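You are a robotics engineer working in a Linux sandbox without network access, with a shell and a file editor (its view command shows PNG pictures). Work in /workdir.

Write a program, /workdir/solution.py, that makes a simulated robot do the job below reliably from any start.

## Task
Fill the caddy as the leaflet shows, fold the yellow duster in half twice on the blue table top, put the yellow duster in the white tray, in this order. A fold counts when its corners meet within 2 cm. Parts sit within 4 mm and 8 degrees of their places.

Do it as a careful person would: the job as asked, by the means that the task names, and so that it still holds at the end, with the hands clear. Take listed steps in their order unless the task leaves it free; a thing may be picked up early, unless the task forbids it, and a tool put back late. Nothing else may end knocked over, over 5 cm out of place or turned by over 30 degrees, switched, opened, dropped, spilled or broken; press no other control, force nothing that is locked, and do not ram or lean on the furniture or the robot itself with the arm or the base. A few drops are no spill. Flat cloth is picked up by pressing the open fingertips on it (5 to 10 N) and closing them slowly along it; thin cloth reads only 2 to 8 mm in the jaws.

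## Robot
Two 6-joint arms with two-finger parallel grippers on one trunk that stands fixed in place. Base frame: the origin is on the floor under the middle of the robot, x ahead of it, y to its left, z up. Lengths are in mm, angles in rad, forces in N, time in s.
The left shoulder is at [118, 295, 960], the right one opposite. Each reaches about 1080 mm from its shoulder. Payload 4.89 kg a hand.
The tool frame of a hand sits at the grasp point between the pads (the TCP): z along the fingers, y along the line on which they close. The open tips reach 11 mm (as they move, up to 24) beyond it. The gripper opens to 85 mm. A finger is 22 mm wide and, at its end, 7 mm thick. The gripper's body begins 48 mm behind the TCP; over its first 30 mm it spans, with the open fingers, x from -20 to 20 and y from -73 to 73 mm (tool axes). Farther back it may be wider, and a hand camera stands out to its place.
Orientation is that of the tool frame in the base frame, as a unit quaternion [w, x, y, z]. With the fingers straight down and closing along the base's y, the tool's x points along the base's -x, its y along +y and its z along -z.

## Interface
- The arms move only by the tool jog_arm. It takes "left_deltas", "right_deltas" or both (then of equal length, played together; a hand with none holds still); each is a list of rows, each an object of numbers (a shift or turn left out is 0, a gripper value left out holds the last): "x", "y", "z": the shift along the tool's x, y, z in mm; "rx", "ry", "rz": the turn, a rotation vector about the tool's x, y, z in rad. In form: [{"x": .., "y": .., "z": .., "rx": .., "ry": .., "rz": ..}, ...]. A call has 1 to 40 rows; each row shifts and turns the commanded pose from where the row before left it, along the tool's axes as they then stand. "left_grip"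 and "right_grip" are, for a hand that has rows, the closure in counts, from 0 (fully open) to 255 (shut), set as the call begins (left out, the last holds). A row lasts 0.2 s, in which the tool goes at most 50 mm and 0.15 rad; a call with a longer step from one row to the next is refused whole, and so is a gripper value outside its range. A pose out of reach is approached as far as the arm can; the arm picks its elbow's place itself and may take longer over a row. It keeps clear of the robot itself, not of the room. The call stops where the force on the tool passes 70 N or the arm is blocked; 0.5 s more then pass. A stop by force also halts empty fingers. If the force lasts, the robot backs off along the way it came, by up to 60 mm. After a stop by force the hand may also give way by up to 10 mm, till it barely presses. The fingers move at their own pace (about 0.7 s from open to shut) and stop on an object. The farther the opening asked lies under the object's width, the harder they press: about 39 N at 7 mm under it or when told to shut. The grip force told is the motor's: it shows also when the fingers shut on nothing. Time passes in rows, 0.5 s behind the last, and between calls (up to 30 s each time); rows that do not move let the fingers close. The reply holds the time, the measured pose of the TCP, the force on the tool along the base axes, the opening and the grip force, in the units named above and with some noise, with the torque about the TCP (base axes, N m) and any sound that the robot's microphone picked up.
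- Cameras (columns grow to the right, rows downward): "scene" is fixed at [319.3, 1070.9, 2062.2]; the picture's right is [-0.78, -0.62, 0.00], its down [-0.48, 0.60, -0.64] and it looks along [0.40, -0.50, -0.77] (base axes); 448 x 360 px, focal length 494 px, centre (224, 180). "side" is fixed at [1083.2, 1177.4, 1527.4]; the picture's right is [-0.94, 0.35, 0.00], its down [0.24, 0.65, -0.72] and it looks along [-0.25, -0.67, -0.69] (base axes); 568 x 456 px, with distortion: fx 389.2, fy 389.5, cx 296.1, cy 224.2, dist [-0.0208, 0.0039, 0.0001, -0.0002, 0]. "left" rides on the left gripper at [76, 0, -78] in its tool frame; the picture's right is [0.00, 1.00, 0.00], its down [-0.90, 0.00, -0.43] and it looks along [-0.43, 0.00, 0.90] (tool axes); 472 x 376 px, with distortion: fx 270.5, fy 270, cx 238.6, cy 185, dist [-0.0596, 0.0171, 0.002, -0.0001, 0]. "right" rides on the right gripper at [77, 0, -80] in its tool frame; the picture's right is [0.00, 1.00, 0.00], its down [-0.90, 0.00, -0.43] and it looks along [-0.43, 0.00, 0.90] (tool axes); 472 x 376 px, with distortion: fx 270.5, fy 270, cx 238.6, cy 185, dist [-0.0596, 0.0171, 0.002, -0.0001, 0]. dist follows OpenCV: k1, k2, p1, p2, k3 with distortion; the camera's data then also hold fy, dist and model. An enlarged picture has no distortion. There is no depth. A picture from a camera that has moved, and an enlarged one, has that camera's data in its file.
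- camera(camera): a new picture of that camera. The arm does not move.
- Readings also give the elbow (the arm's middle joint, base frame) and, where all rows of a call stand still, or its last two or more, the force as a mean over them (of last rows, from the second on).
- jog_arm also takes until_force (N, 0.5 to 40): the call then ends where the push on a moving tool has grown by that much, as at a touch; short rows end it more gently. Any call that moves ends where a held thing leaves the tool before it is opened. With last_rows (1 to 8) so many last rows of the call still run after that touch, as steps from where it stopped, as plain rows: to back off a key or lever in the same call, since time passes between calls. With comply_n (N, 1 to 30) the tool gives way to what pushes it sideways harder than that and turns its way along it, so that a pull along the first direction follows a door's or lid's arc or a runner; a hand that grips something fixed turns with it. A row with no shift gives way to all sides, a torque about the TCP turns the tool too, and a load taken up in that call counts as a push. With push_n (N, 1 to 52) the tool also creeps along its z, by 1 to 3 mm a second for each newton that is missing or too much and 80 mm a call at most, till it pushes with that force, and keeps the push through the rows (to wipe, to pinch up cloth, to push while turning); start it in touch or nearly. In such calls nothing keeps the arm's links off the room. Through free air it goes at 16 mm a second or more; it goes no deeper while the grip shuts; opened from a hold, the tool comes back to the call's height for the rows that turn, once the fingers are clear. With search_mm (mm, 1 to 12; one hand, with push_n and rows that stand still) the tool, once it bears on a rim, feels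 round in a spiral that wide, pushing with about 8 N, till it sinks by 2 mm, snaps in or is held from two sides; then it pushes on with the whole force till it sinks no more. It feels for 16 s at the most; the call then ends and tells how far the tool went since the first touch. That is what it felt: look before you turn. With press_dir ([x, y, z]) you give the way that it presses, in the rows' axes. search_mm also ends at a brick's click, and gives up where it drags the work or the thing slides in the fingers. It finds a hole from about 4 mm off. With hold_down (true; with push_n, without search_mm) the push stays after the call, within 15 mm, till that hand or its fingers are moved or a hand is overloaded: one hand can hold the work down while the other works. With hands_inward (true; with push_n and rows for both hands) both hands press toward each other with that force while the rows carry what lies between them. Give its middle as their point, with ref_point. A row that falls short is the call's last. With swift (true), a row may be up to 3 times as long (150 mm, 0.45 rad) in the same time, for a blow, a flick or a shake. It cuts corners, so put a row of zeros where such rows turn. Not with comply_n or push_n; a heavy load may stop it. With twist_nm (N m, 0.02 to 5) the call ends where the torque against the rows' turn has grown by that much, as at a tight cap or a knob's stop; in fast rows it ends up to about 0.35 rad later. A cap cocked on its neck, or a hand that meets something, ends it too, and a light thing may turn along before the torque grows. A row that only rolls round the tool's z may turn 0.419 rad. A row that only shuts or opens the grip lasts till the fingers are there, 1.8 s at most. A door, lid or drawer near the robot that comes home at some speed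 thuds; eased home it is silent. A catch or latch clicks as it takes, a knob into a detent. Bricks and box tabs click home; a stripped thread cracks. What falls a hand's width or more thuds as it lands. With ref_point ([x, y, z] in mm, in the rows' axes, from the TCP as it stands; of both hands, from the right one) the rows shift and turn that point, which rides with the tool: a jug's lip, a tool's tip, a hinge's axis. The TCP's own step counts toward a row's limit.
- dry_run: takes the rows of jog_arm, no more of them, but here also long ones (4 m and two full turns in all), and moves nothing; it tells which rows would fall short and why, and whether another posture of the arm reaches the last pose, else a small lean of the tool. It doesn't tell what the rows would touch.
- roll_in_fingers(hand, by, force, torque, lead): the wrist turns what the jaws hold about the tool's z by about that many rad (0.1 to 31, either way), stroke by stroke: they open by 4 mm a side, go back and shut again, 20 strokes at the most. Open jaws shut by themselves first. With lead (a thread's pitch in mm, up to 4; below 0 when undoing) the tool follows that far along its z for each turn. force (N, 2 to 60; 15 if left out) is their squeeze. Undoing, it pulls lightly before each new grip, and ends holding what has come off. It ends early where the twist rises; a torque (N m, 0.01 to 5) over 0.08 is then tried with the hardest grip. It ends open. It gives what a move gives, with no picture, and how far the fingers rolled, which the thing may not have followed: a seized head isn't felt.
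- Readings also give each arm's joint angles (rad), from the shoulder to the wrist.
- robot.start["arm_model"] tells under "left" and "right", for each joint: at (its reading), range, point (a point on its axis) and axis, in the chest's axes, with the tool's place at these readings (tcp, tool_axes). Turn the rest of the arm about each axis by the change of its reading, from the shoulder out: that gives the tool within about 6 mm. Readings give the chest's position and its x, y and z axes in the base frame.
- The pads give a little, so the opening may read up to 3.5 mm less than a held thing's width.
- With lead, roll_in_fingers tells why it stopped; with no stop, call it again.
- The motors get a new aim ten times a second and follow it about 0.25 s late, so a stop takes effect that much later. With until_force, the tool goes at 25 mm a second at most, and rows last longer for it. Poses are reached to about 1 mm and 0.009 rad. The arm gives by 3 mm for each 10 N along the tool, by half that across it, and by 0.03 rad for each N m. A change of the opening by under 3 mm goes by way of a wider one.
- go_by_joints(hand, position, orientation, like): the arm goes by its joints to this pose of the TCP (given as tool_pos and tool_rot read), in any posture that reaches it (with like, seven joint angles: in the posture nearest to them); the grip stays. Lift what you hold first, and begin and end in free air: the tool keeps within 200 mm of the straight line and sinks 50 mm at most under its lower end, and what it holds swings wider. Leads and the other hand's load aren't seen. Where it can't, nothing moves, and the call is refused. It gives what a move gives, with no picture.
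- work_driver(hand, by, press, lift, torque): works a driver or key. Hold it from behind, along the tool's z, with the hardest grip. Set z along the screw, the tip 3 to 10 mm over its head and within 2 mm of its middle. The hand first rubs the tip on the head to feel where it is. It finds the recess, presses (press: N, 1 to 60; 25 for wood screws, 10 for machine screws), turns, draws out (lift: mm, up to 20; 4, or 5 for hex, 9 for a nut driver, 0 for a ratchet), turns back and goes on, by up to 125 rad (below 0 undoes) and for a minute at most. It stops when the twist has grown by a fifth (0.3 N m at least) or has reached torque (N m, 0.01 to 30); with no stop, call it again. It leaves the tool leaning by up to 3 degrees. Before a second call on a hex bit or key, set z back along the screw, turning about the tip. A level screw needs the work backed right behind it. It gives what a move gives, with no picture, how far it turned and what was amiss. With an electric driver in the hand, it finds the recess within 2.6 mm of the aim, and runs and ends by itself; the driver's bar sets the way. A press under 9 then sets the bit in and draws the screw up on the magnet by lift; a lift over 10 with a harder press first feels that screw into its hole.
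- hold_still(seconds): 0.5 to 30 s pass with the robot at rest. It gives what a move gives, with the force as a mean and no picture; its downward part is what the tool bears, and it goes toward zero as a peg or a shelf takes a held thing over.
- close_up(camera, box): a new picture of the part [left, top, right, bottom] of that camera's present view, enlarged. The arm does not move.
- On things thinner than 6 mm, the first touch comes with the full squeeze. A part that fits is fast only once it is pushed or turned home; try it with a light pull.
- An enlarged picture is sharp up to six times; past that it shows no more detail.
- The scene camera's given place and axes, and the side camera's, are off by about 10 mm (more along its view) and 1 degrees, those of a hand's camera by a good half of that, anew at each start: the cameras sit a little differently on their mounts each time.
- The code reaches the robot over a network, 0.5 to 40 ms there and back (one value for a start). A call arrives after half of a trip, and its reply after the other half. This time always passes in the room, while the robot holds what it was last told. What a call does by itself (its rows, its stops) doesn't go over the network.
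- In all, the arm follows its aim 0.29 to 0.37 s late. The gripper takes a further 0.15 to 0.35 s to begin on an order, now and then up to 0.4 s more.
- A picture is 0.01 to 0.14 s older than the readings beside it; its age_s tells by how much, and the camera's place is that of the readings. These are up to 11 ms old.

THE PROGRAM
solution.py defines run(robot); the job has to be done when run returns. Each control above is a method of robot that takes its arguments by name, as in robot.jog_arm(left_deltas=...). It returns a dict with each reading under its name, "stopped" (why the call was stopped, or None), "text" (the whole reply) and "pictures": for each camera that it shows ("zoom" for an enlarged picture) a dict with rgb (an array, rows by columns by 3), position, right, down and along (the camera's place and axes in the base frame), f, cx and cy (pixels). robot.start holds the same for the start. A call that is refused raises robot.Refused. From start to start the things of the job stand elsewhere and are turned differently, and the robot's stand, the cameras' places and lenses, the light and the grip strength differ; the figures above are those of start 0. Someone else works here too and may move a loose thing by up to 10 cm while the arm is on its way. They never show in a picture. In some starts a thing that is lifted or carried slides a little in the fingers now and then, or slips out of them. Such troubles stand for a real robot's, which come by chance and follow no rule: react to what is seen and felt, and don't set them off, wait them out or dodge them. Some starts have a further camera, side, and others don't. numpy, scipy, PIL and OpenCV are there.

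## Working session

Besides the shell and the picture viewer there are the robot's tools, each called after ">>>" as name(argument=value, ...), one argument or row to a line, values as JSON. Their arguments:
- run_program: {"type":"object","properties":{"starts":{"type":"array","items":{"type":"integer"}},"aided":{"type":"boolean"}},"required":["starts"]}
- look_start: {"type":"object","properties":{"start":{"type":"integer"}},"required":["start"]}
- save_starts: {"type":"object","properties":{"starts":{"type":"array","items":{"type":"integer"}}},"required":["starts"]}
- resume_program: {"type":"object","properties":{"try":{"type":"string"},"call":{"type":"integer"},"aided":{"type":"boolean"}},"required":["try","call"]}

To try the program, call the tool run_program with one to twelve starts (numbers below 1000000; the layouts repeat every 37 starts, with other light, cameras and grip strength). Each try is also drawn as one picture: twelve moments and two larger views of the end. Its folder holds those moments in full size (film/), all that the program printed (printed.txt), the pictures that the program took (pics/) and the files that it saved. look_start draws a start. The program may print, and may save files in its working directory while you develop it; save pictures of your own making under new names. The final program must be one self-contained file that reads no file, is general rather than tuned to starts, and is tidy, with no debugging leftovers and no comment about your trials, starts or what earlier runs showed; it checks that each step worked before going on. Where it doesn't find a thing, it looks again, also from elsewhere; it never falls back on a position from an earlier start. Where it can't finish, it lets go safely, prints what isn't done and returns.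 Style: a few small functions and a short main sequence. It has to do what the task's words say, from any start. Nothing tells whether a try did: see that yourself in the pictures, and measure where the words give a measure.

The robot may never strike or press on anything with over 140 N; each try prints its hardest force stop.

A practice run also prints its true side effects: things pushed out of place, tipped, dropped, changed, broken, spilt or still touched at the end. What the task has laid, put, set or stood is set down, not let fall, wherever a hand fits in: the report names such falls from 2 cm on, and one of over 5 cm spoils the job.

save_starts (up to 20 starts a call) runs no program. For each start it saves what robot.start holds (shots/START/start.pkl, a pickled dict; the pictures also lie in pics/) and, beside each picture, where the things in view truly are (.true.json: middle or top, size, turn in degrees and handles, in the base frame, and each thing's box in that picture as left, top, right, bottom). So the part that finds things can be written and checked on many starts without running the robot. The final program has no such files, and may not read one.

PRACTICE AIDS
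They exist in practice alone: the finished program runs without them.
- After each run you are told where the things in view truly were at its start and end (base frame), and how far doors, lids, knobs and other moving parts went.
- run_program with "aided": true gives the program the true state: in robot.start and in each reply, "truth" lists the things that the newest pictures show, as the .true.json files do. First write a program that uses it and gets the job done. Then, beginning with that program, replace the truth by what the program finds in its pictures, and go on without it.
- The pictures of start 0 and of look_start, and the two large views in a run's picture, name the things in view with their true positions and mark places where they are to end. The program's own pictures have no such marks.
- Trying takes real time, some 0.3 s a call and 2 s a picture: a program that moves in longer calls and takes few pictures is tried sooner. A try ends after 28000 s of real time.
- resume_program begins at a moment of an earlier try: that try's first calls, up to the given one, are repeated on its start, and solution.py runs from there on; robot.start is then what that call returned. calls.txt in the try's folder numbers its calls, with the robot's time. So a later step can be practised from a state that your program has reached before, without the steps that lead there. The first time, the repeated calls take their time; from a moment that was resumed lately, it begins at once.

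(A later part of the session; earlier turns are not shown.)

```bash
cd /workdir; cat src/85_hands.py src/88_outline.py
```

```text
# ---------------------------------------------------------------- hands on cloth
# A step of a hand is x, y, z of its fingertips, the bearing along which it closes, and how far its palm tips that way.
# A way is a list of steps for one or two hands, of which the first is on the cloth.

LEANS = np.radians(np.arange(-60, 61, 7.5))
BALL_RADII = np.r_[50, 55, 50, 50, np.full(14, 55), 105, 85]


def wrapped(angle):
    return (angle + np.pi) % (2 * np.pi) - np.pi


def steps_at(points, bearings, tilts=0):
    return np.c_[points, bearings + np.zeros(len(points)), tilts + np.zeros(len(points))]


def grips(room, points, directions):
    """Steps with the fingertips on whatever lies under the points, closing along these directions."""
    return steps_at(np.c_[points[:, :2], room.ground(points) * room.on(points, "table")], bearing(directions))


def pair(middle, angle, span):
    """The places of two hands that stand this far apart along a line."""
    return middle + np.outer((span / 2, -span / 2), heading(np.float64(angle)))


def hand_options(arm, sky, step, flip, pinching):
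    """The best poses of the hand for a step, and their costs. To pinch, it may only lean along the fingertips."""
    lean, tilt = (grid(LEANS[3:-3], [step[4]]) if pinching else grid(LEANS, [step[4], *LEANS])).T[..., None]
    out, ridge = heading(step[3]), heading(step[3] + np.pi / 2)
    fingers = np.sin(lean) * ridge - np.cos(lean) * (np.sin(tilt) * out + np.cos(tilt) * Z)
    lift = 11 * np.abs(np.sin(lean)) + np.maximum(sky.base + 3 + 16 * np.abs(np.sin(tilt)) - step[2], 0) * (not pinching)
    poses = frame(step[:3] + lift * Z, flip * ridge, fingers) @ pose(-finger_tip(0) * Z)
    costs = (lean ** 2 + (tilt - step[4]) ** 2)[:, 0]
    best = np.flatnonzero(arm.reaches(poses) & (fingers[:, 2] < -0.4))
    best = best[np.argsort(costs[best])][:80]
    best = best[sky.hand_gap(arm, poses[best], 40 if pinching else 15, 3) > -12]
    return poses[best], costs[best]


def arm_balls(arm, poses):
    """Centres of balls that fill the hand, the wrist, the forearm and the upper arm."""
    links = arm.links(poses)
    aside = -135 * arm.side * arm.wrist(at(poses), axis(poses, 2))[0]
    upper = np.stack([links[:, -1] + aside, (links[:, -1] + arm.shoulder) / 2 + aside], axis=1)
    return np.concatenate([carry(poses, [(0, 0, -45), (0, 0, -105), (55, 0, -100), (0, 0, -170)]), links, upper], axis=1)


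def stance(arms, sky, steps, flips, pinching):
    """Poses for a step of one or both hands that lean little and keep the arms apart; None if there are none."""
    options = [hand_options(arm, sky, step, flip, pinching) for arm, step, flip in zip(arms, steps, flips)]
    if not all(len(costs) for _, costs in options):
        return None
    if len(arms) == 1:
        return [options[0][0][0]]
    (first, first_costs), (second, second_costs) = options
    distances = norm(arm_balls(arms[0], first)[:, None, :, None] - arm_balls(arms[1], second)[:, None])
    gaps = np.min(distances - BALL_RADII - BALL_RADII[:, None], axis=(2, 3))
    costs = first_costs[:, None] + second_costs + (np.maximum(55 - gaps, 0) / 45) ** 2
    i, j = np.unravel_index(costs.argmin(), costs.shape)
    return [first[i], second[j]] if gaps[i, j] > 20 else None


def hand_paths(arms, sky, way):
    """Each hand's poses along the way; None if one of its steps cannot be taken."""
    way, poses = np.array(way), {}
    upright = frame(way[..., :3], heading(way[..., 3] + np.pi / 2), -Z)
    rolls = [np.unwrap(arm.roll(upright[:, k])) for k, arm in enumerate(arms)]
    flips = [np.sign(np.cos((roll.max() + roll.min()) / 2)) for roll in rolls]
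    for k in np.roll(range(len(way)), 1):
        poses[k] = stance(arms, sky, way[k], flips, k == 0)
        if poses[k] is None:
            return None
    return dict(zip(arms, np.swapaxes([poses[k] for k in range(len(way))], 0, 1)))


def strain(arm, points):
    """Grows with the lean that the hand needs to get to the points; infinite where it plainly cannot."""
    distance = norm((points - arm.shoulder)[..., :2])
    return np.where(distance < 1070, (np.maximum(distance - 880, 0) / 100) ** 2, np.inf)


def effort(arms, way):
    """How far the hands must stretch on this way, and how much the arms cross."""
    points = np.array(way)[..., :3]
    crossing = unit(points[:, 0] - points[:, -1]) @ unit(arms[-1].shoulder - arms[0].shoulder)
    return sum(strain(arm, points[:, k]).max() for k, arm in enumerate(arms)) + 8 * max(crossing.max() - 0.2, 0)


def approach(arm, T):
    return [arm.within_reach(shifted(T, 170 * Z)), shifted(T, HOVER * Z)]


def easiest(sky, choices):
    """Of choices of a cost, arms and a way: the hands' paths for the best way that they can go, and that way."""
    costs = np.array([cost + effort(arms, way) for cost, arms, way in choices])
    for k in np.argsort(costs)[:min(60, np.isfinite(costs).sum())]:
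        _, arms, way = choices[k]
        paths = hand_paths(arms, sky, way)
        if paths and can_move({arm: [*approach(arm, path[0]), *path] for arm, path in paths.items()}):
            return paths, np.array(way)
    raise OutOfReach("the hands cannot get to the duster")


def follow(paths, first, last=None, **options):
    return move({arm: path[first:last] for arm, path in paths.items()}, **options)


def still(arms, count=1):
    return {arm: [np.zeros(6)] * count for arm in arms}


def rise(arms, by, **options):
    move({arm: [shifted(arm.pose, by * Z)] for arm in arms}, speed=60, **options)


def touch_down(paths, opening, evenly=False):
    """Put the fingertips on the cloth where their paths begin; if asked, tip each hand till both of them bear alike."""
    move({arm: [*approach(arm, path[0]), shifted(path[0], 28 * Z)] for arm, path in paths.items()}, speed=220, opening=opening)
    move({arm: [shifted(path[0], 28 * Z)] for arm, path in paths.items()})
    unloaded = {arm: arm.torque for arm in paths}
    for arm, path in paths.items():
        arm.go(shifted(path[0], -12 * Z), speed=25, until_force=4)
    rows = still(paths, 4)
    for _ in range(3 * evenly):
        jog(rows, push_n=8)
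        ridges = {arm: np.cross(axis(arm.pose, 1), Z) for arm in paths}
        torques = {arm: (arm.torque - unloaded[arm]) @ ridge for arm, ridge in ridges.items()}
        if max(map(abs, torques.values())) < 0.08:
            break
        for arm in paths:
            rows[arm] = [np.r_[0, 0, 0, 0.04 * torques[arm] * ridges[arm] @ arm.pose[:3, :3]], *rows[arm][1:]]


def pinch(paths, opening, thickness, evenly=False, gently=False):
    """Press the open fingertips on the cloth, push it to under the next step, close them along it, and check on a
    short lift how much they hold. A gentle pinch only gathers a ridge under pressure, and shuts on it without."""
    touch_down(paths, opening, evenly)
    slack = {arm: (at(path[1]) - at(path[0])) * (1, 1, 0) for arm, path in paths.items()}
    if max(map(norm, slack.values())) > 8:
        jog({arm: [np.zeros(6)] * 3 + [np.r_[by @ arm.pose[:3, :3] / 3, 0, 0, 0]] * 3 for arm, by in slack.items()}, push_n=5)
    jog(still(paths, 6), opening=20 * gently, push_n=7)
    if gently:
        rise(paths, 3.5)
        jog(still(paths), opening=0)
    rise(paths, 12, opening=0)
    held = np.sort([arm.opening for arm in paths])
    if not np.all((thickness[0] < held) & (held < thickness[1])):
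        rise(paths, -6)
        let_loose(paths, opening)
        raise Trouble(f"the fingers took {held} mm of the duster")


def draw_out(paths, k):
    """Part the two hands as their step k says, but only till the cloth is taut; they then keep that span."""
    if follow(paths, k, k + 1, speed=20, until_force=2.5):
        first, second = paths
        short = norm(at(paths[first][k]) - at(paths[second][k])) - norm(at(first.pose) - at(second.pose))
        inward = (short / 2 + 12) * unit(at(paths[second]) - at(paths[first]))
        paths[first], paths[second] = shifted(paths[first], inward), shifted(paths[second], -inward)
    follow(paths, k, k + 1)
    if not all(map(holds_cloth, paths)):
        raise Trouble("the duster slipped out of the fingers")


def holds_cloth(arm):
    return 0.6 < arm.opening < 15 and arm.readings[arm.name + "_gripper_force"] > 2


def let_loose(arms, opening, backward=False):
    """Open the hands and take them off the cloth: straight up or, from under a layer, first backward."""
    jog(still(arms), opening=opening)
    away = {arm: shifted(arm.pose, -45 * (axis(arm.pose, 2) if backward else -Z)) for arm in arms}
    move({arm: [arm.within_reach(T)] for arm, T in away.items()}, speed=60)
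    lift_clear(arms)


def lift_clear(arms):
    move({arm: [arm.within_reach(shifted(arm.pose, 60 * Z + 15 * level(arm.shoulder - at(arm.pose))))] for arm in arms}, speed=150)


# ---------------------------------------------------------------- seeing the duster

FOLDED_SIZES = ((320, 320), (345, 345)), ((155, 285), (173, 344)), ((155, 155), (176, 176))


class Duster:
    """What the duster's outline tells: its sharp tips, the four-cornered shape nearest to it, and how it is folded."""

    def __init__(self, outline):
        self.outline, self.middle = outline, outline.mean(axis=0)
        self.share = cv2.contourArea(np.float32(outline[:, :2])) / DUSTER ** 2
        back, ahead = (np.array([unit(np.roll(outline, way * k, axis=0) - outline) for k in (6, 18)]) for way in (1, -1))
        angles = np.arctan2(np.cross(ahead, back)[..., 2], dot(ahead, back)) % (2 * np.pi)
        blunt = (0.7, 0.3) @ angles
        tips = (blunt == ndimage.minimum_filter1d(blunt, 31, mode="wrap")) & (blunt < 2.6)
        self.tips, self.bluntness = outline[tips], np.maximum(blunt[tips] - 1.8, 0)
        self.outward = -unit(back[1] + ahead[1])[tips]
        self.corners = self.four_corners()
        self.sides = norm(np.roll(self.corners, -1, axis=0) - self.corners)
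        rim = np.concatenate([spaced(a, b, 1.5) for a, b in zip(self.corners, np.roll(self.corners, -1, axis=0))])
        self.cuts = cKDTree(outline).query(self.corners)[0]
        self.ragged = max(cKDTree(rim).query(outline)[0].max(), self.cuts.max())

    def four_corners(self):
        """Where the lines meet that fit the middles of the outline's four sides."""
        middle, size, angle = cv2.minAreaRect(np.float32(self.outline[:, :2]))
        self.size = np.sort(size)
        T = pose(np.r_[middle, self.middle[2]], np.radians(angle) * Z)
        own, lines = local(T, self.outline) / np.r_[size, 2] * 2, []
        for normal in (-Y, X, Y, -X):
            side = self.outline[own @ normal > 1.3 * np.abs(own @ np.cross(Z, normal)), :2]
            dx, dy, x, y = cv2.fitLine(np.float32(side), cv2.DIST_L1, 0, 0.01, 0.01).ravel() if len(side) > 1 else np.zeros(4)
            lines.append(np.cross((x, y, 1), (x + dx, y + dy, 1.0)))
        crossings = np.cross(np.roll(lines, 1, axis=0), lines)
        if np.abs(crossings[:, 2]).min() < 0.7:
            return box(T, np.divide(size, 2), 0)[[0, 4, 6, 2]]
        return crossings / crossings[:, 2:] * (1, 1, self.middle[2])

    def legs(self):
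        """If the duster lies folded on its diagonal: each end of that fold, its width, and the corner to which its edge runs."""
        hull = self.outline[cv2.convexHull(np.float32(self.outline[:, :2]), returnPoints=False)[:, 0]]
        ends = max(permutations(hull, 2), key=lambda ends: norm(ends[0] - ends[1]))
        legs = []
        for end, other in permutations(ends) if norm(ends[0] - ends[1]) > 370 and 0.36 < self.share < 0.62 else ():
            rays = self.outline - end
            edge = unit(min(rays[np.abs(norm(rays) - DUSTER) < 40], key=lambda ray: unit(ray) @ (other - end)))
            length = (rays @ edge)[norm(np.cross(rays, edge)) < 5].max()
            if edge @ unit(other - end) < 0.87:
                near = rays[norm(rays) < 45]
                legs.append((end, norm(near[:, None] - near).max(), end + length * edge))
        return legs

    def corner(self, way):
        """The corner that lies this way from the middle, and the direction in which it points."""
        k = np.argmax(self.corners @ way)
        return self.corners[k], level(self.corners[k] - self.corners[k - 2])

    def side(self, way):
        """The middle of the side that lies this way from the middle, and the direction in which it faces."""
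        middles = (self.corners + np.roll(self.corners, 1, axis=0)) / 2
        k = np.argmax(middles @ way)
        return middles[k], level(middles[k] - middles[k - 2])

    def lies_folded(self, times, slack=0):
        """Whether the outline is that of the duster folded in half so many times, with its corners together."""
        least, most = np.array(FOLDED_SIZES[times])
        return self.ragged < 13 + slack and np.all(self.size < most + slack) and np.all(np.sort(self.sides)[::2] > least - slack)


def see_duster(arms, room, sky, near, height=2):
    """The duster as it shows from right above. Where it is not near the spot, the table is searched."""
    park(arms[1])
    chart = Chart(shifted(room.table, height * Z), TABLE_HALF + 10, 1)
    for spot in (near, *carry(room.table, grid([-100], [-350, 0, 350], [0]))):
        yellow, width = np.zeros(chart.shape), None
        for _ in range(2):
            go_to_look(arms[0], room.table, spot - 45 * axis(room.table, 0), (15, 0, 470), sky=sky)
            view = snap(arms[0], spot if width else None, width)
            share, seen = chart.share([view], duster_pixels)
            yellow = np.where(seen > 0.9, share, yellow)
            patch = next(blobs(yellow > 0.5), None)
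            if patch is None:
                break
            spot = chart.points[patch].mean(axis=0)
            width = 2 * norm(chart.points[patch] - spot).max() + 40
        else:
            cells = max(cv2.findContours(np.uint8(patch), cv2.RETR_EXTERNAL, cv2.CHAIN_APPROX_NONE)[0], key=len)[:, 0]
            return Duster(ndimage.gaussian_filter1d(chart.points[cells[:, 1], cells[:, 0]], 1, axis=0, mode="wrap"))
    raise Trouble("the duster was not found")
```

```bash
cd /workdir; cat src/90_duster.py src/87_lanes.py
```

```text
# ---------------------------------------------------------------- spreading, folding and putting away the duster

INSET, CORNER_OPENING, FOLD_OPENING = 23, 42, 45
SHEET_ENDS, FOLD_ENDS = (325, 245, 230, 215, 200, 185, 170), (185, 172, 160, 145, 130)
MOST_STEPS, STEPS_OF_AN_ATTEMPT = 36, 11

# Least and most that the jaws should read; on the strip, the hand at the loose edges holds more than that at the crease
ANY_LAYERS, ONE_LAYER, TWO_LAYERS, FOUR_LAYERS = (0.9, 30), (0.9, 6.5), ((2.5, 3.65), 5.5), (2.3, 9)


def corner_grips(room, duster, tips, aside=0):
    """Steps that pinch a ridge across each of these tips."""
    outward = duster.outward[tips]
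    return grips(room, duster.tips[tips] - 11 * outward + np.cross(Z, outward) * np.reshape(aside, (-1, 1)), outward)


def put_down(arms, room, sky):
    """After a mishap, let go of the duster where it lies, or first lay it on the table with a hand that still holds it."""
    holding = [arm for arm in arms if holds_cloth(arm) and at(arm.pose)[2] > sky.base + 60][:1]
    let_loose([arm for arm in arms if arm not in holding], 40)
    for arm in holding:
        park(arms[arm is arms[0]])
        start = steps_at(carry(arm.pose, [finger_tip(0) * Z]) + 30 * Z, bearing(axis(arm.pose, 1)))
        try:
            follow(easiest(sky, [(0, [arm], way) for way in trailing(start, diagonal(room, arm.side))])[0], 1, speed=150)
        except Trouble:
            spots = np.r_[[at(arm.pose) * (1, 1, 0) + (sky.base + 400) * Z], stops_of(room.bay, ONTO_A_HEAP)]
            leaning = unit(0.5 * level(spots[-1] - arm.shoulder) - Z)
            arm.go(*(arm.within_reach(arm.rolled(spot, leaning, arm.roll(arm.pose))) for spot in spots), speed=150)
        let_loose([arm], 40)


def fetch(arm, room, sky, holds, opening):
    """Take the duster by one of these holds, and lay it out along the bay's diagonal."""
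    lane = diagonal(room, arm.side)
    paths, _ = easiest(sky, [(cost + k, [arm], way) for cost, start in holds for k, way in enumerate(trailing(start, lane))])
    pinch(paths, opening, ANY_LAYERS)
    follow(paths, 1, 3, speed=170)
    follow(paths, 3, speed=130)
    let_loose([arm], CORNER_OPENING)


def unfold(arm, room, sky, duster, opens):
    """Open a fold that is not good enough: a narrow pinch takes only its top corner."""
    tip, out = duster.corner(opens)
    fetch(arm, room, sky, [(inset, grips(room, tip[None] - inset * out, out)) for inset in (32, 50)], 26)


def lay_as_triangle(arms, room, sky, duster):
    """Lift the duster by two crisp tips far apart, draw it out between them, and lay it down folded on that line."""
    side, choices = arms[0].side, []
    for ends in map(list, permutations(range(len(duster.tips)), 2)):
        apart = norm(np.subtract(*duster.tips[ends]))
        if apart > 150:
            start = corner_grips(room, duster, ends, [7 * arm.side for arm in arms])
            way = laying(start, 405, diagonal(room, -side), side, FROM_THE_DIAGONAL)
            choices.append((20 * duster.bluntness[ends].sum() - apart / 8, arms, way))
    paths, _ = easiest(sky, choices)
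    pinch(paths, CORNER_OPENING, ANY_LAYERS)
    follow(paths, 1, 3, speed=170)
    draw_out(paths, 3)
    follow(paths, 4, speed=130)
    let_loose(arms, CORNER_OPENING)


def leg_holds(room, duster):
    """Holds on a triangle. Along the leg to its sharper end one layer stands out: one hand takes the very edge of that
    near the apex, the other takes an end of the fold."""
    legs = sorted(duster.legs(), key=lambda leg: leg[1])
    apex, along = legs[0][2], unit(legs[0][0] - legs[0][2])
    for (end, _, _), (cost, inset, slack, span) in zip(legs, ((0, 29, 21, DUSTER - 68), (10, 13, 0, DUSTER - 25))):
        inward = unit(duster.middle - end)
        start = grips(room, np.array([apex + inset * along, end + 16 * inward]), np.array([along, -inward]))
        yield cost, start, np.outer((slack, 0), along), span


def edge_holds(room, duster):
    """Holds on an open duster: each hand takes up one of its edges near a corner. A hem only opens where it hangs at
    the bottom, so the edge should be one of full length, and best the one that trailed last time."""
    for k in range(4):
        ends, along = duster.corners[[k - 1, k]], unit(duster.corners[k] - duster.corners[k - 1])
        inward = unit(np.cross(along, np.cross(duster.middle - ends[0], along)))
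        start = grips(room, ends + np.outer((INSET, -INSET), along) + 13 * inward, inward)
        short = max(DUSTER - 6 - duster.sides[[k - 1, k - 3]].mean(), 0)
        yield 2 * short - 12 * inward @ axis(room.bay, 0), start, np.zeros((2, 3)), DUSTER - 2 * INSET


def slide(arm, room, sky, start, goal):
    """Press on the duster at one pose on the table, and slide it to another."""
    turn = wrapped(bearing(axis(goal, 0)) - bearing(axis(start, 0)))
    first = grips(room, at(start)[None], axis(start, 1))
    path = easiest(sky, [(0, [arm], [first, first + np.r_[(at(goal) - at(start))[:2], 0, turn, 0]])])[0][arm]
    touch_down({arm: path}, FULLY_OPEN)
    arm.go(shifted(path[1], at(arm.pose) - at(path[0])), speed=60, push_n=4)
    let_loose([arm], FULLY_OPEN)


def slide_in(arms, room, sky, end, wanted, behind):
    """Where the hands could not draw the duster far enough into the bay, slide it the rest of the way."""
    if end < wanted - 1:
        park(arms[1])
        slide(arms[0], room, sky, *room.bay @ pose(np.outer((end - behind, wanted - behind), X)))


def lay_as_sheet(arms, room, sky, holds):
    """Lift the duster by two neighbouring corners, and draw it over the table's edge into the bay."""
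    choices = []
    for cost, start, slack, span in holds:
        for order, end in product(([0, 1], [1, 0]), SHEET_ENDS):
            way = laying(start[order], span, room.bay, arms[0].side, as_a_sheet(end))
            way[1:3, :, :3] += slack[order]
            choices.append((cost - min(end, 260) / 10, arms, way))
    paths, way = easiest(sky, choices)
    pinch(paths, CORNER_OPENING, ANY_LAYERS)
    follow(paths, 1, 3, speed=170)
    draw_out(paths, 3)
    follow(paths, 4, -2, speed=130)
    jog(still(arms), opening=18)
    follow(paths, -2, speed=70)
    lift_clear(arms)
    slide_in(arms, room, sky, local(room.bay, way[-3, 0, :3])[0], SHEET_ENDS[0], 70)


def pat_corners(arm, room, sky, duster):
    """Press down the corners that the fingers have left curled."""
    for corner in duster.corners[np.argsort(bearing(duster.corners - duster.middle))]:
        out = level(corner - duster.middle)
        ways = [[grips(room, (corner - inset * out)[None], heading(bearing(out) + turn)) + (0, 0, z, 0, 0)
                 for inset, z in ((20, 0), (48, 30), (22, 8))] for turn in np.arange(4) * np.pi / 4]
        with suppress(Trouble):
            path = easiest(sky, [(k, [arm], way) for k, way in enumerate(ways)])[0][arm]
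            travel(arm, sky, path[1], opening=12, speed=240, low=True)
            arm.go(path[2], speed=80)
            arm.go(shifted(path[0], -12 * Z), speed=25, until_force=9)
            arm.go(shifted(arm.pose, 40 * Z))


def spread_out(arms, room, sky, duster, shapes):
    """Get the duster one step nearer to lying flat; where it keeps coming out in the same shape, begin anew."""
    shape, patience = ("triangle", 2) if duster.legs() else ("open", 6) if duster.share > 0.55 else ("heap", 1)
    shapes.append(shape)
    with suppress(OutOfReach):
        if shapes[-patience - 1:].count(shape) <= patience:
            if shape == "heap":
                return lay_as_triangle(arms, room, sky, duster)
            return lay_as_sheet(arms, room, sky, (leg_holds if shape == "triangle" else edge_holds)(room, duster))
    shapes.clear()
    holds = [(5 * bluntness, corner_grips(room, duster, [k])) for k, bluntness in enumerate(duster.bluntness)]
    fetch(arms[0], room, sky, [*holds, (50, grips(room, duster.middle[None], axis(room.bay, 1)))], CORNER_OPENING)


def fold(arms, room, sky, duster, opens):
    """Lift the duster by the line on which it is to be folded, and draw it, hanging in half, onto the table. Takes and
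    returns the way in which its loose edges lie from its middle."""
    choices = []
    for corners, cuts in ((np.roll(duster.corners, k, axis=0), np.roll(duster.cuts, k)) for k in range(4)):
        a, b = corners[:2].mean(axis=0), corners[2:].mean(axis=0)
        across = (norm(corners[0] - corners[1]) + norm(corners[2] - corners[3])) / 2
        on_top = arms[0].side * np.cross(a - b, corners - b)[:, 2] > 0
        start = grips(room, np.array([a, b]) + np.outer((INSET, -INSET), unit(b - a)), np.cross(Z, b - a))
        span = norm(b - a) * 1.02 - 2 * INSET
        cost = abs(across - DUSTER) / 5 + cuts[on_top].max() / 5 + 2 * abs(unit(b - a) @ axis(room.bay, 0))
        for end in FOLD_ENDS if across > 0.8 * DUSTER else ():
            choices.append((cost - end / 15, arms, laying(start, span, room.bay, arms[0].side, as_a_fold(end))))
    paths, way = easiest(sky, choices)
    pinch(paths, FOLD_OPENING, ONE_LAYER if duster.share > 0.7 else TWO_LAYERS, evenly=True, gently=True)
    follow(paths, 1, 7, speed=130)
    follow(paths, 7, speed=80)
    let_loose(arms, 22, backward=True)
    slide_in(arms, room, sky, local(room.bay, way[-1, 0, :3])[0], FOLD_ENDS[1], 30)
    first, last = (level(way[k, 0, :3] - way[k, 1, :3]) for k in (0, -1))
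    return (opens @ first) * last - axis(room.bay, 0)


def find_tray(arm, room, sky):
    view = look(arm, room.table, at(room.tray), (-60, 0, 450), sky=sky)
    room.tray = locate([view], "white", TRAY_HALF, Chart(room.tray, (260, 260), 4))


def put_in_tray(arm, room, sky, duster, crease):
    """Tow the square into the tray by its last crease, which lies this way; returns the angle by which it has turned."""
    middle, out = duster.side(crease)
    start, choices = grips(room, middle[None] - 19 * out, out) + (0, 0, 0, 0, 0.12), []
    for lane in room.tray @ pose((4 - TRAY_HEIGHT) * Z, np.outer(np.arange(4) * np.pi / 2, Z)):
        way = towing(start, lane)
        swept = way[2:-len(OVER_THE_RIM), 0, :3]
        blocked = np.mean(~room.on(swept, "table") | (sky.top(swept, 40) > sky.base + 12))
        choices.append((np.abs(np.diff(way[:, 0, 3])).sum() + norm(np.diff(swept, axis=0)).sum() / 100 + 20 * blocked, [arm], way))
    paths, way = easiest(sky, choices)
    pinch(paths, 48, FOUR_LAYERS, evenly=True)
    follow(paths, 1, speed=90)
    let_loose(paths, 22, backward=True)
    return way[-1, 0, 3] - way[0, 0, 3]


def in_the_tray(room, duster):
    return outside(local(room.tray, duster.outline), TRAY_HALF).max() < -3


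def fold_and_put_away(arms, room):
    """Look at the duster, take the step that its shape calls for, and so on till it lies folded in the tray;
    returns what is not done."""
    room.duster[:], room.bay = False, find_bay(room)
    middle, crease = carry(room.bay, [DUSTER / 2 * X])[0], None
    near, made, shapes, patted, opens = middle, 0, [], False, np.zeros(3)
    for step in range(MOST_STEPS):
        sky, slack = Skyline(room, PARTS), 8 * (step + STEPS_OF_AN_ATTEMPT > MOST_STEPS)
        try:
            duster = see_duster(arms, room, sky, near, 2 + 3 * made)
            folds = max((times for times in range(made + 1) if duster.lies_folded(times, slack * bool(times))), default=None)
            spoilt, near, made = made > 0 and folds is None and duster.share < 0.6, middle, folds or 0
            if spoilt:
                unfold(arms[0], room, sky, duster, opens)
            elif duster.share > 0.97 and duster.ragged < 22 and not patted:
                patted = True
                pat_corners(arms[0], room, sky, duster)
            elif folds is None:
                patted = False
                spread_out(arms, room, sky, duster, shapes)
            elif folds < 2:
                made += 1
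                opens, crease = fold(arms, room, sky, duster, opens * folds), axis(room.bay, 0)
                shapes.clear()
            else:
                find_tray(arms[0], room, sky)
                if in_the_tray(room, duster):
                    return [] if duster.lies_folded(2) else ["the duster's corners may not meet"]
                turn = pose(turn=put_in_tray(arms[0], room, sky, duster, crease) * Z)
                (opens, crease), near = carry(turn, [opens, crease]), at(room.tray)
        except Trouble as trouble:
            print(trouble)
            with suppress(Trouble):
                put_down(arms, room, sky)
    return ["the duster does not lie folded twice in the tray"]


# ---------------------------------------------------------------- where to lay cloth
# A lane is a pose on the table along whose x axis the hands draw the cloth that trails behind them.
# A profile lists for each step the x and z in the lane, and how far the palms tip forward.

DUSTER = 328
FROM_A_CORNER = [(-220, 460, 0), (-90, 395, 0), (45, 295, 0), (165, 155, 0), (222, 10, 0)]
OVER_THE_RIM = [(-95, 72, -0.4), (-35, 62, -0.75), (22, 46, -0.75), (44, 26, -0.25), (56, 12, 0.1)]
ONTO_A_HEAP = [(130, 400, 0), (130, 150, 0), (110, 45, 0)]
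FROM_THE_DIAGONAL = [(-290, 255, 0), (-290, 235, 0), (-220, 190, 0), (-108, 100, 0), (0, 10, 0)]


def as_a_fold(end):
    """The profile that lets the doubled duster hang free in front of the table, and draws it over the edge."""
    return [(-55, DUSTER / 2 + 25, 0), (-55, 50, 0), (10, 36, 0.2), (end, 11, 0.4)]


def as_a_sheet(end):
    """The profile that draws the open duster over the table's edge, and then strokes its held edge forward."""
    stroke = 20 if end > 180 else 5
    return [(x, z, 0) for x, z in ((-55, DUSTER + 5), (-55, 50), (10, 40), (end - 50, 33), (end, 8),
                                   (end + stroke, 5), (end + 2 * stroke, 36))]


def find_bay(room):
    """The lane from the table's front edge, near the board, in which the open duster finds room."""
    points = room.chart.points
    bad = 2 * room.on(points, "board") + 3 * room.on(points, "tray") + 4 * ~room.on(points, "table")
    bad = ndimage.gaussian_filter(bad + 10.0 * (room.on(points, "caddy") | room.clutter), 3)
    patch = grid(np.linspace(30, DUSTER + 20, 12), np.linspace(-1, 1, 61) * (DUSTER / 2 + 10), [0])
    poses = room.table @ pose(grid([-TABLE_HALF[0]], np.arange(-400, 400, 4), [0]))
    costs = room.chart.read(bad, carry(poses, patch)).mean(axis=1) + norm(at(poses) - at(room.board)) / 2000
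    return poses[costs.argmin()]


def diagonal(room, side):
    """The lane through the middle of the bay that heads for its far corner on this side."""
    return room.bay @ pose((DUSTER / 2 + 22) * X, side * np.pi / 4 * Z)


def stops_of(lane, profile):
    return carry(lane, np.insert(np.array(profile)[:, :2], 1, 0, axis=1))


def trailing(start, lane):
    """The two ways on which one hand lifts the cloth by a corner, turns that corner ahead and lays it out behind."""
    stops, turn = stops_of(lane, FROM_A_CORNER), wrapped(bearing(axis(lane, 1)) - start[0, 3])
    lift = [start, np.c_[start[:, :2], stops[0, 2] - 100, start[:, 3:]]]
    return [lift + [steps_at(stop[None], start[:, 3] + by) for stop in stops] for by in (turn, turn - 2 * np.pi * np.sign(turn))]


def towing(start, lane):
    """The way on which one hand tows the flat square by its front edge, like a trailer, round to the tray and over its rim."""
    first, last = start[0, :3] - 85 * heading(start[0, 3]), carry(lane, [(-200, 0, 0)])[0]
    bend = 0.4 * norm(last - first)
    curve = BPoly(np.array([first, first + bend * heading(start[0, 3]), last - bend * axis(lane, 0), last])[:, None], [0, 1])
    t = np.linspace(0, 1, 9)
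    ahead = level(curve(t, 1))
    bearings = start[0, 3] + np.unwrap(wrapped(bearing(ahead) - start[0, 3]))
    round_the_bend = steps_at(curve(t) + 75 * ahead + np.outer(np.minimum(30 + 55 * t, 72), Z), bearings, -0.3 * t)
    over_the_rim = steps_at(stops_of(lane, OVER_THE_RIM), bearings[-1], np.array(OVER_THE_RIM)[:, 2])
    return np.r_[start, start + (0, 0, 25, 0, 0), round_the_bend[1:], over_the_rim][:, None]


def laying(start, span, lane, side, profile):
    """The way on which two hands lift the cloth, part to this span, turn square to the lane and follow the profile."""
    middle, line = start[:, :3].mean(axis=0), bearing(start[0, :3] - start[1, :3])
    stops, turn = stops_of(lane, profile), wrapped(bearing(side * axis(lane, 1)) - line)
    top, closing = np.r_[middle[:2], stops[0, 2]], start[:, 3]
    way = [start + (0, 0, z, 0, 0) for z in (0, 60, top[2] - middle[2])]
    way += [steps_at(pair(top + t * (stops[0] - top), line + t * turn, span), closing + t * turn) for t in (0, 0.5)]
    forward = heading(closing + turn) @ axis(lane, 0)
    return np.array(way + [steps_at(pair(stop, line + turn, span), closing + turn, tilt * forward)
                           for stop, (_, _, tilt) in zip(stops, profile)])
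```

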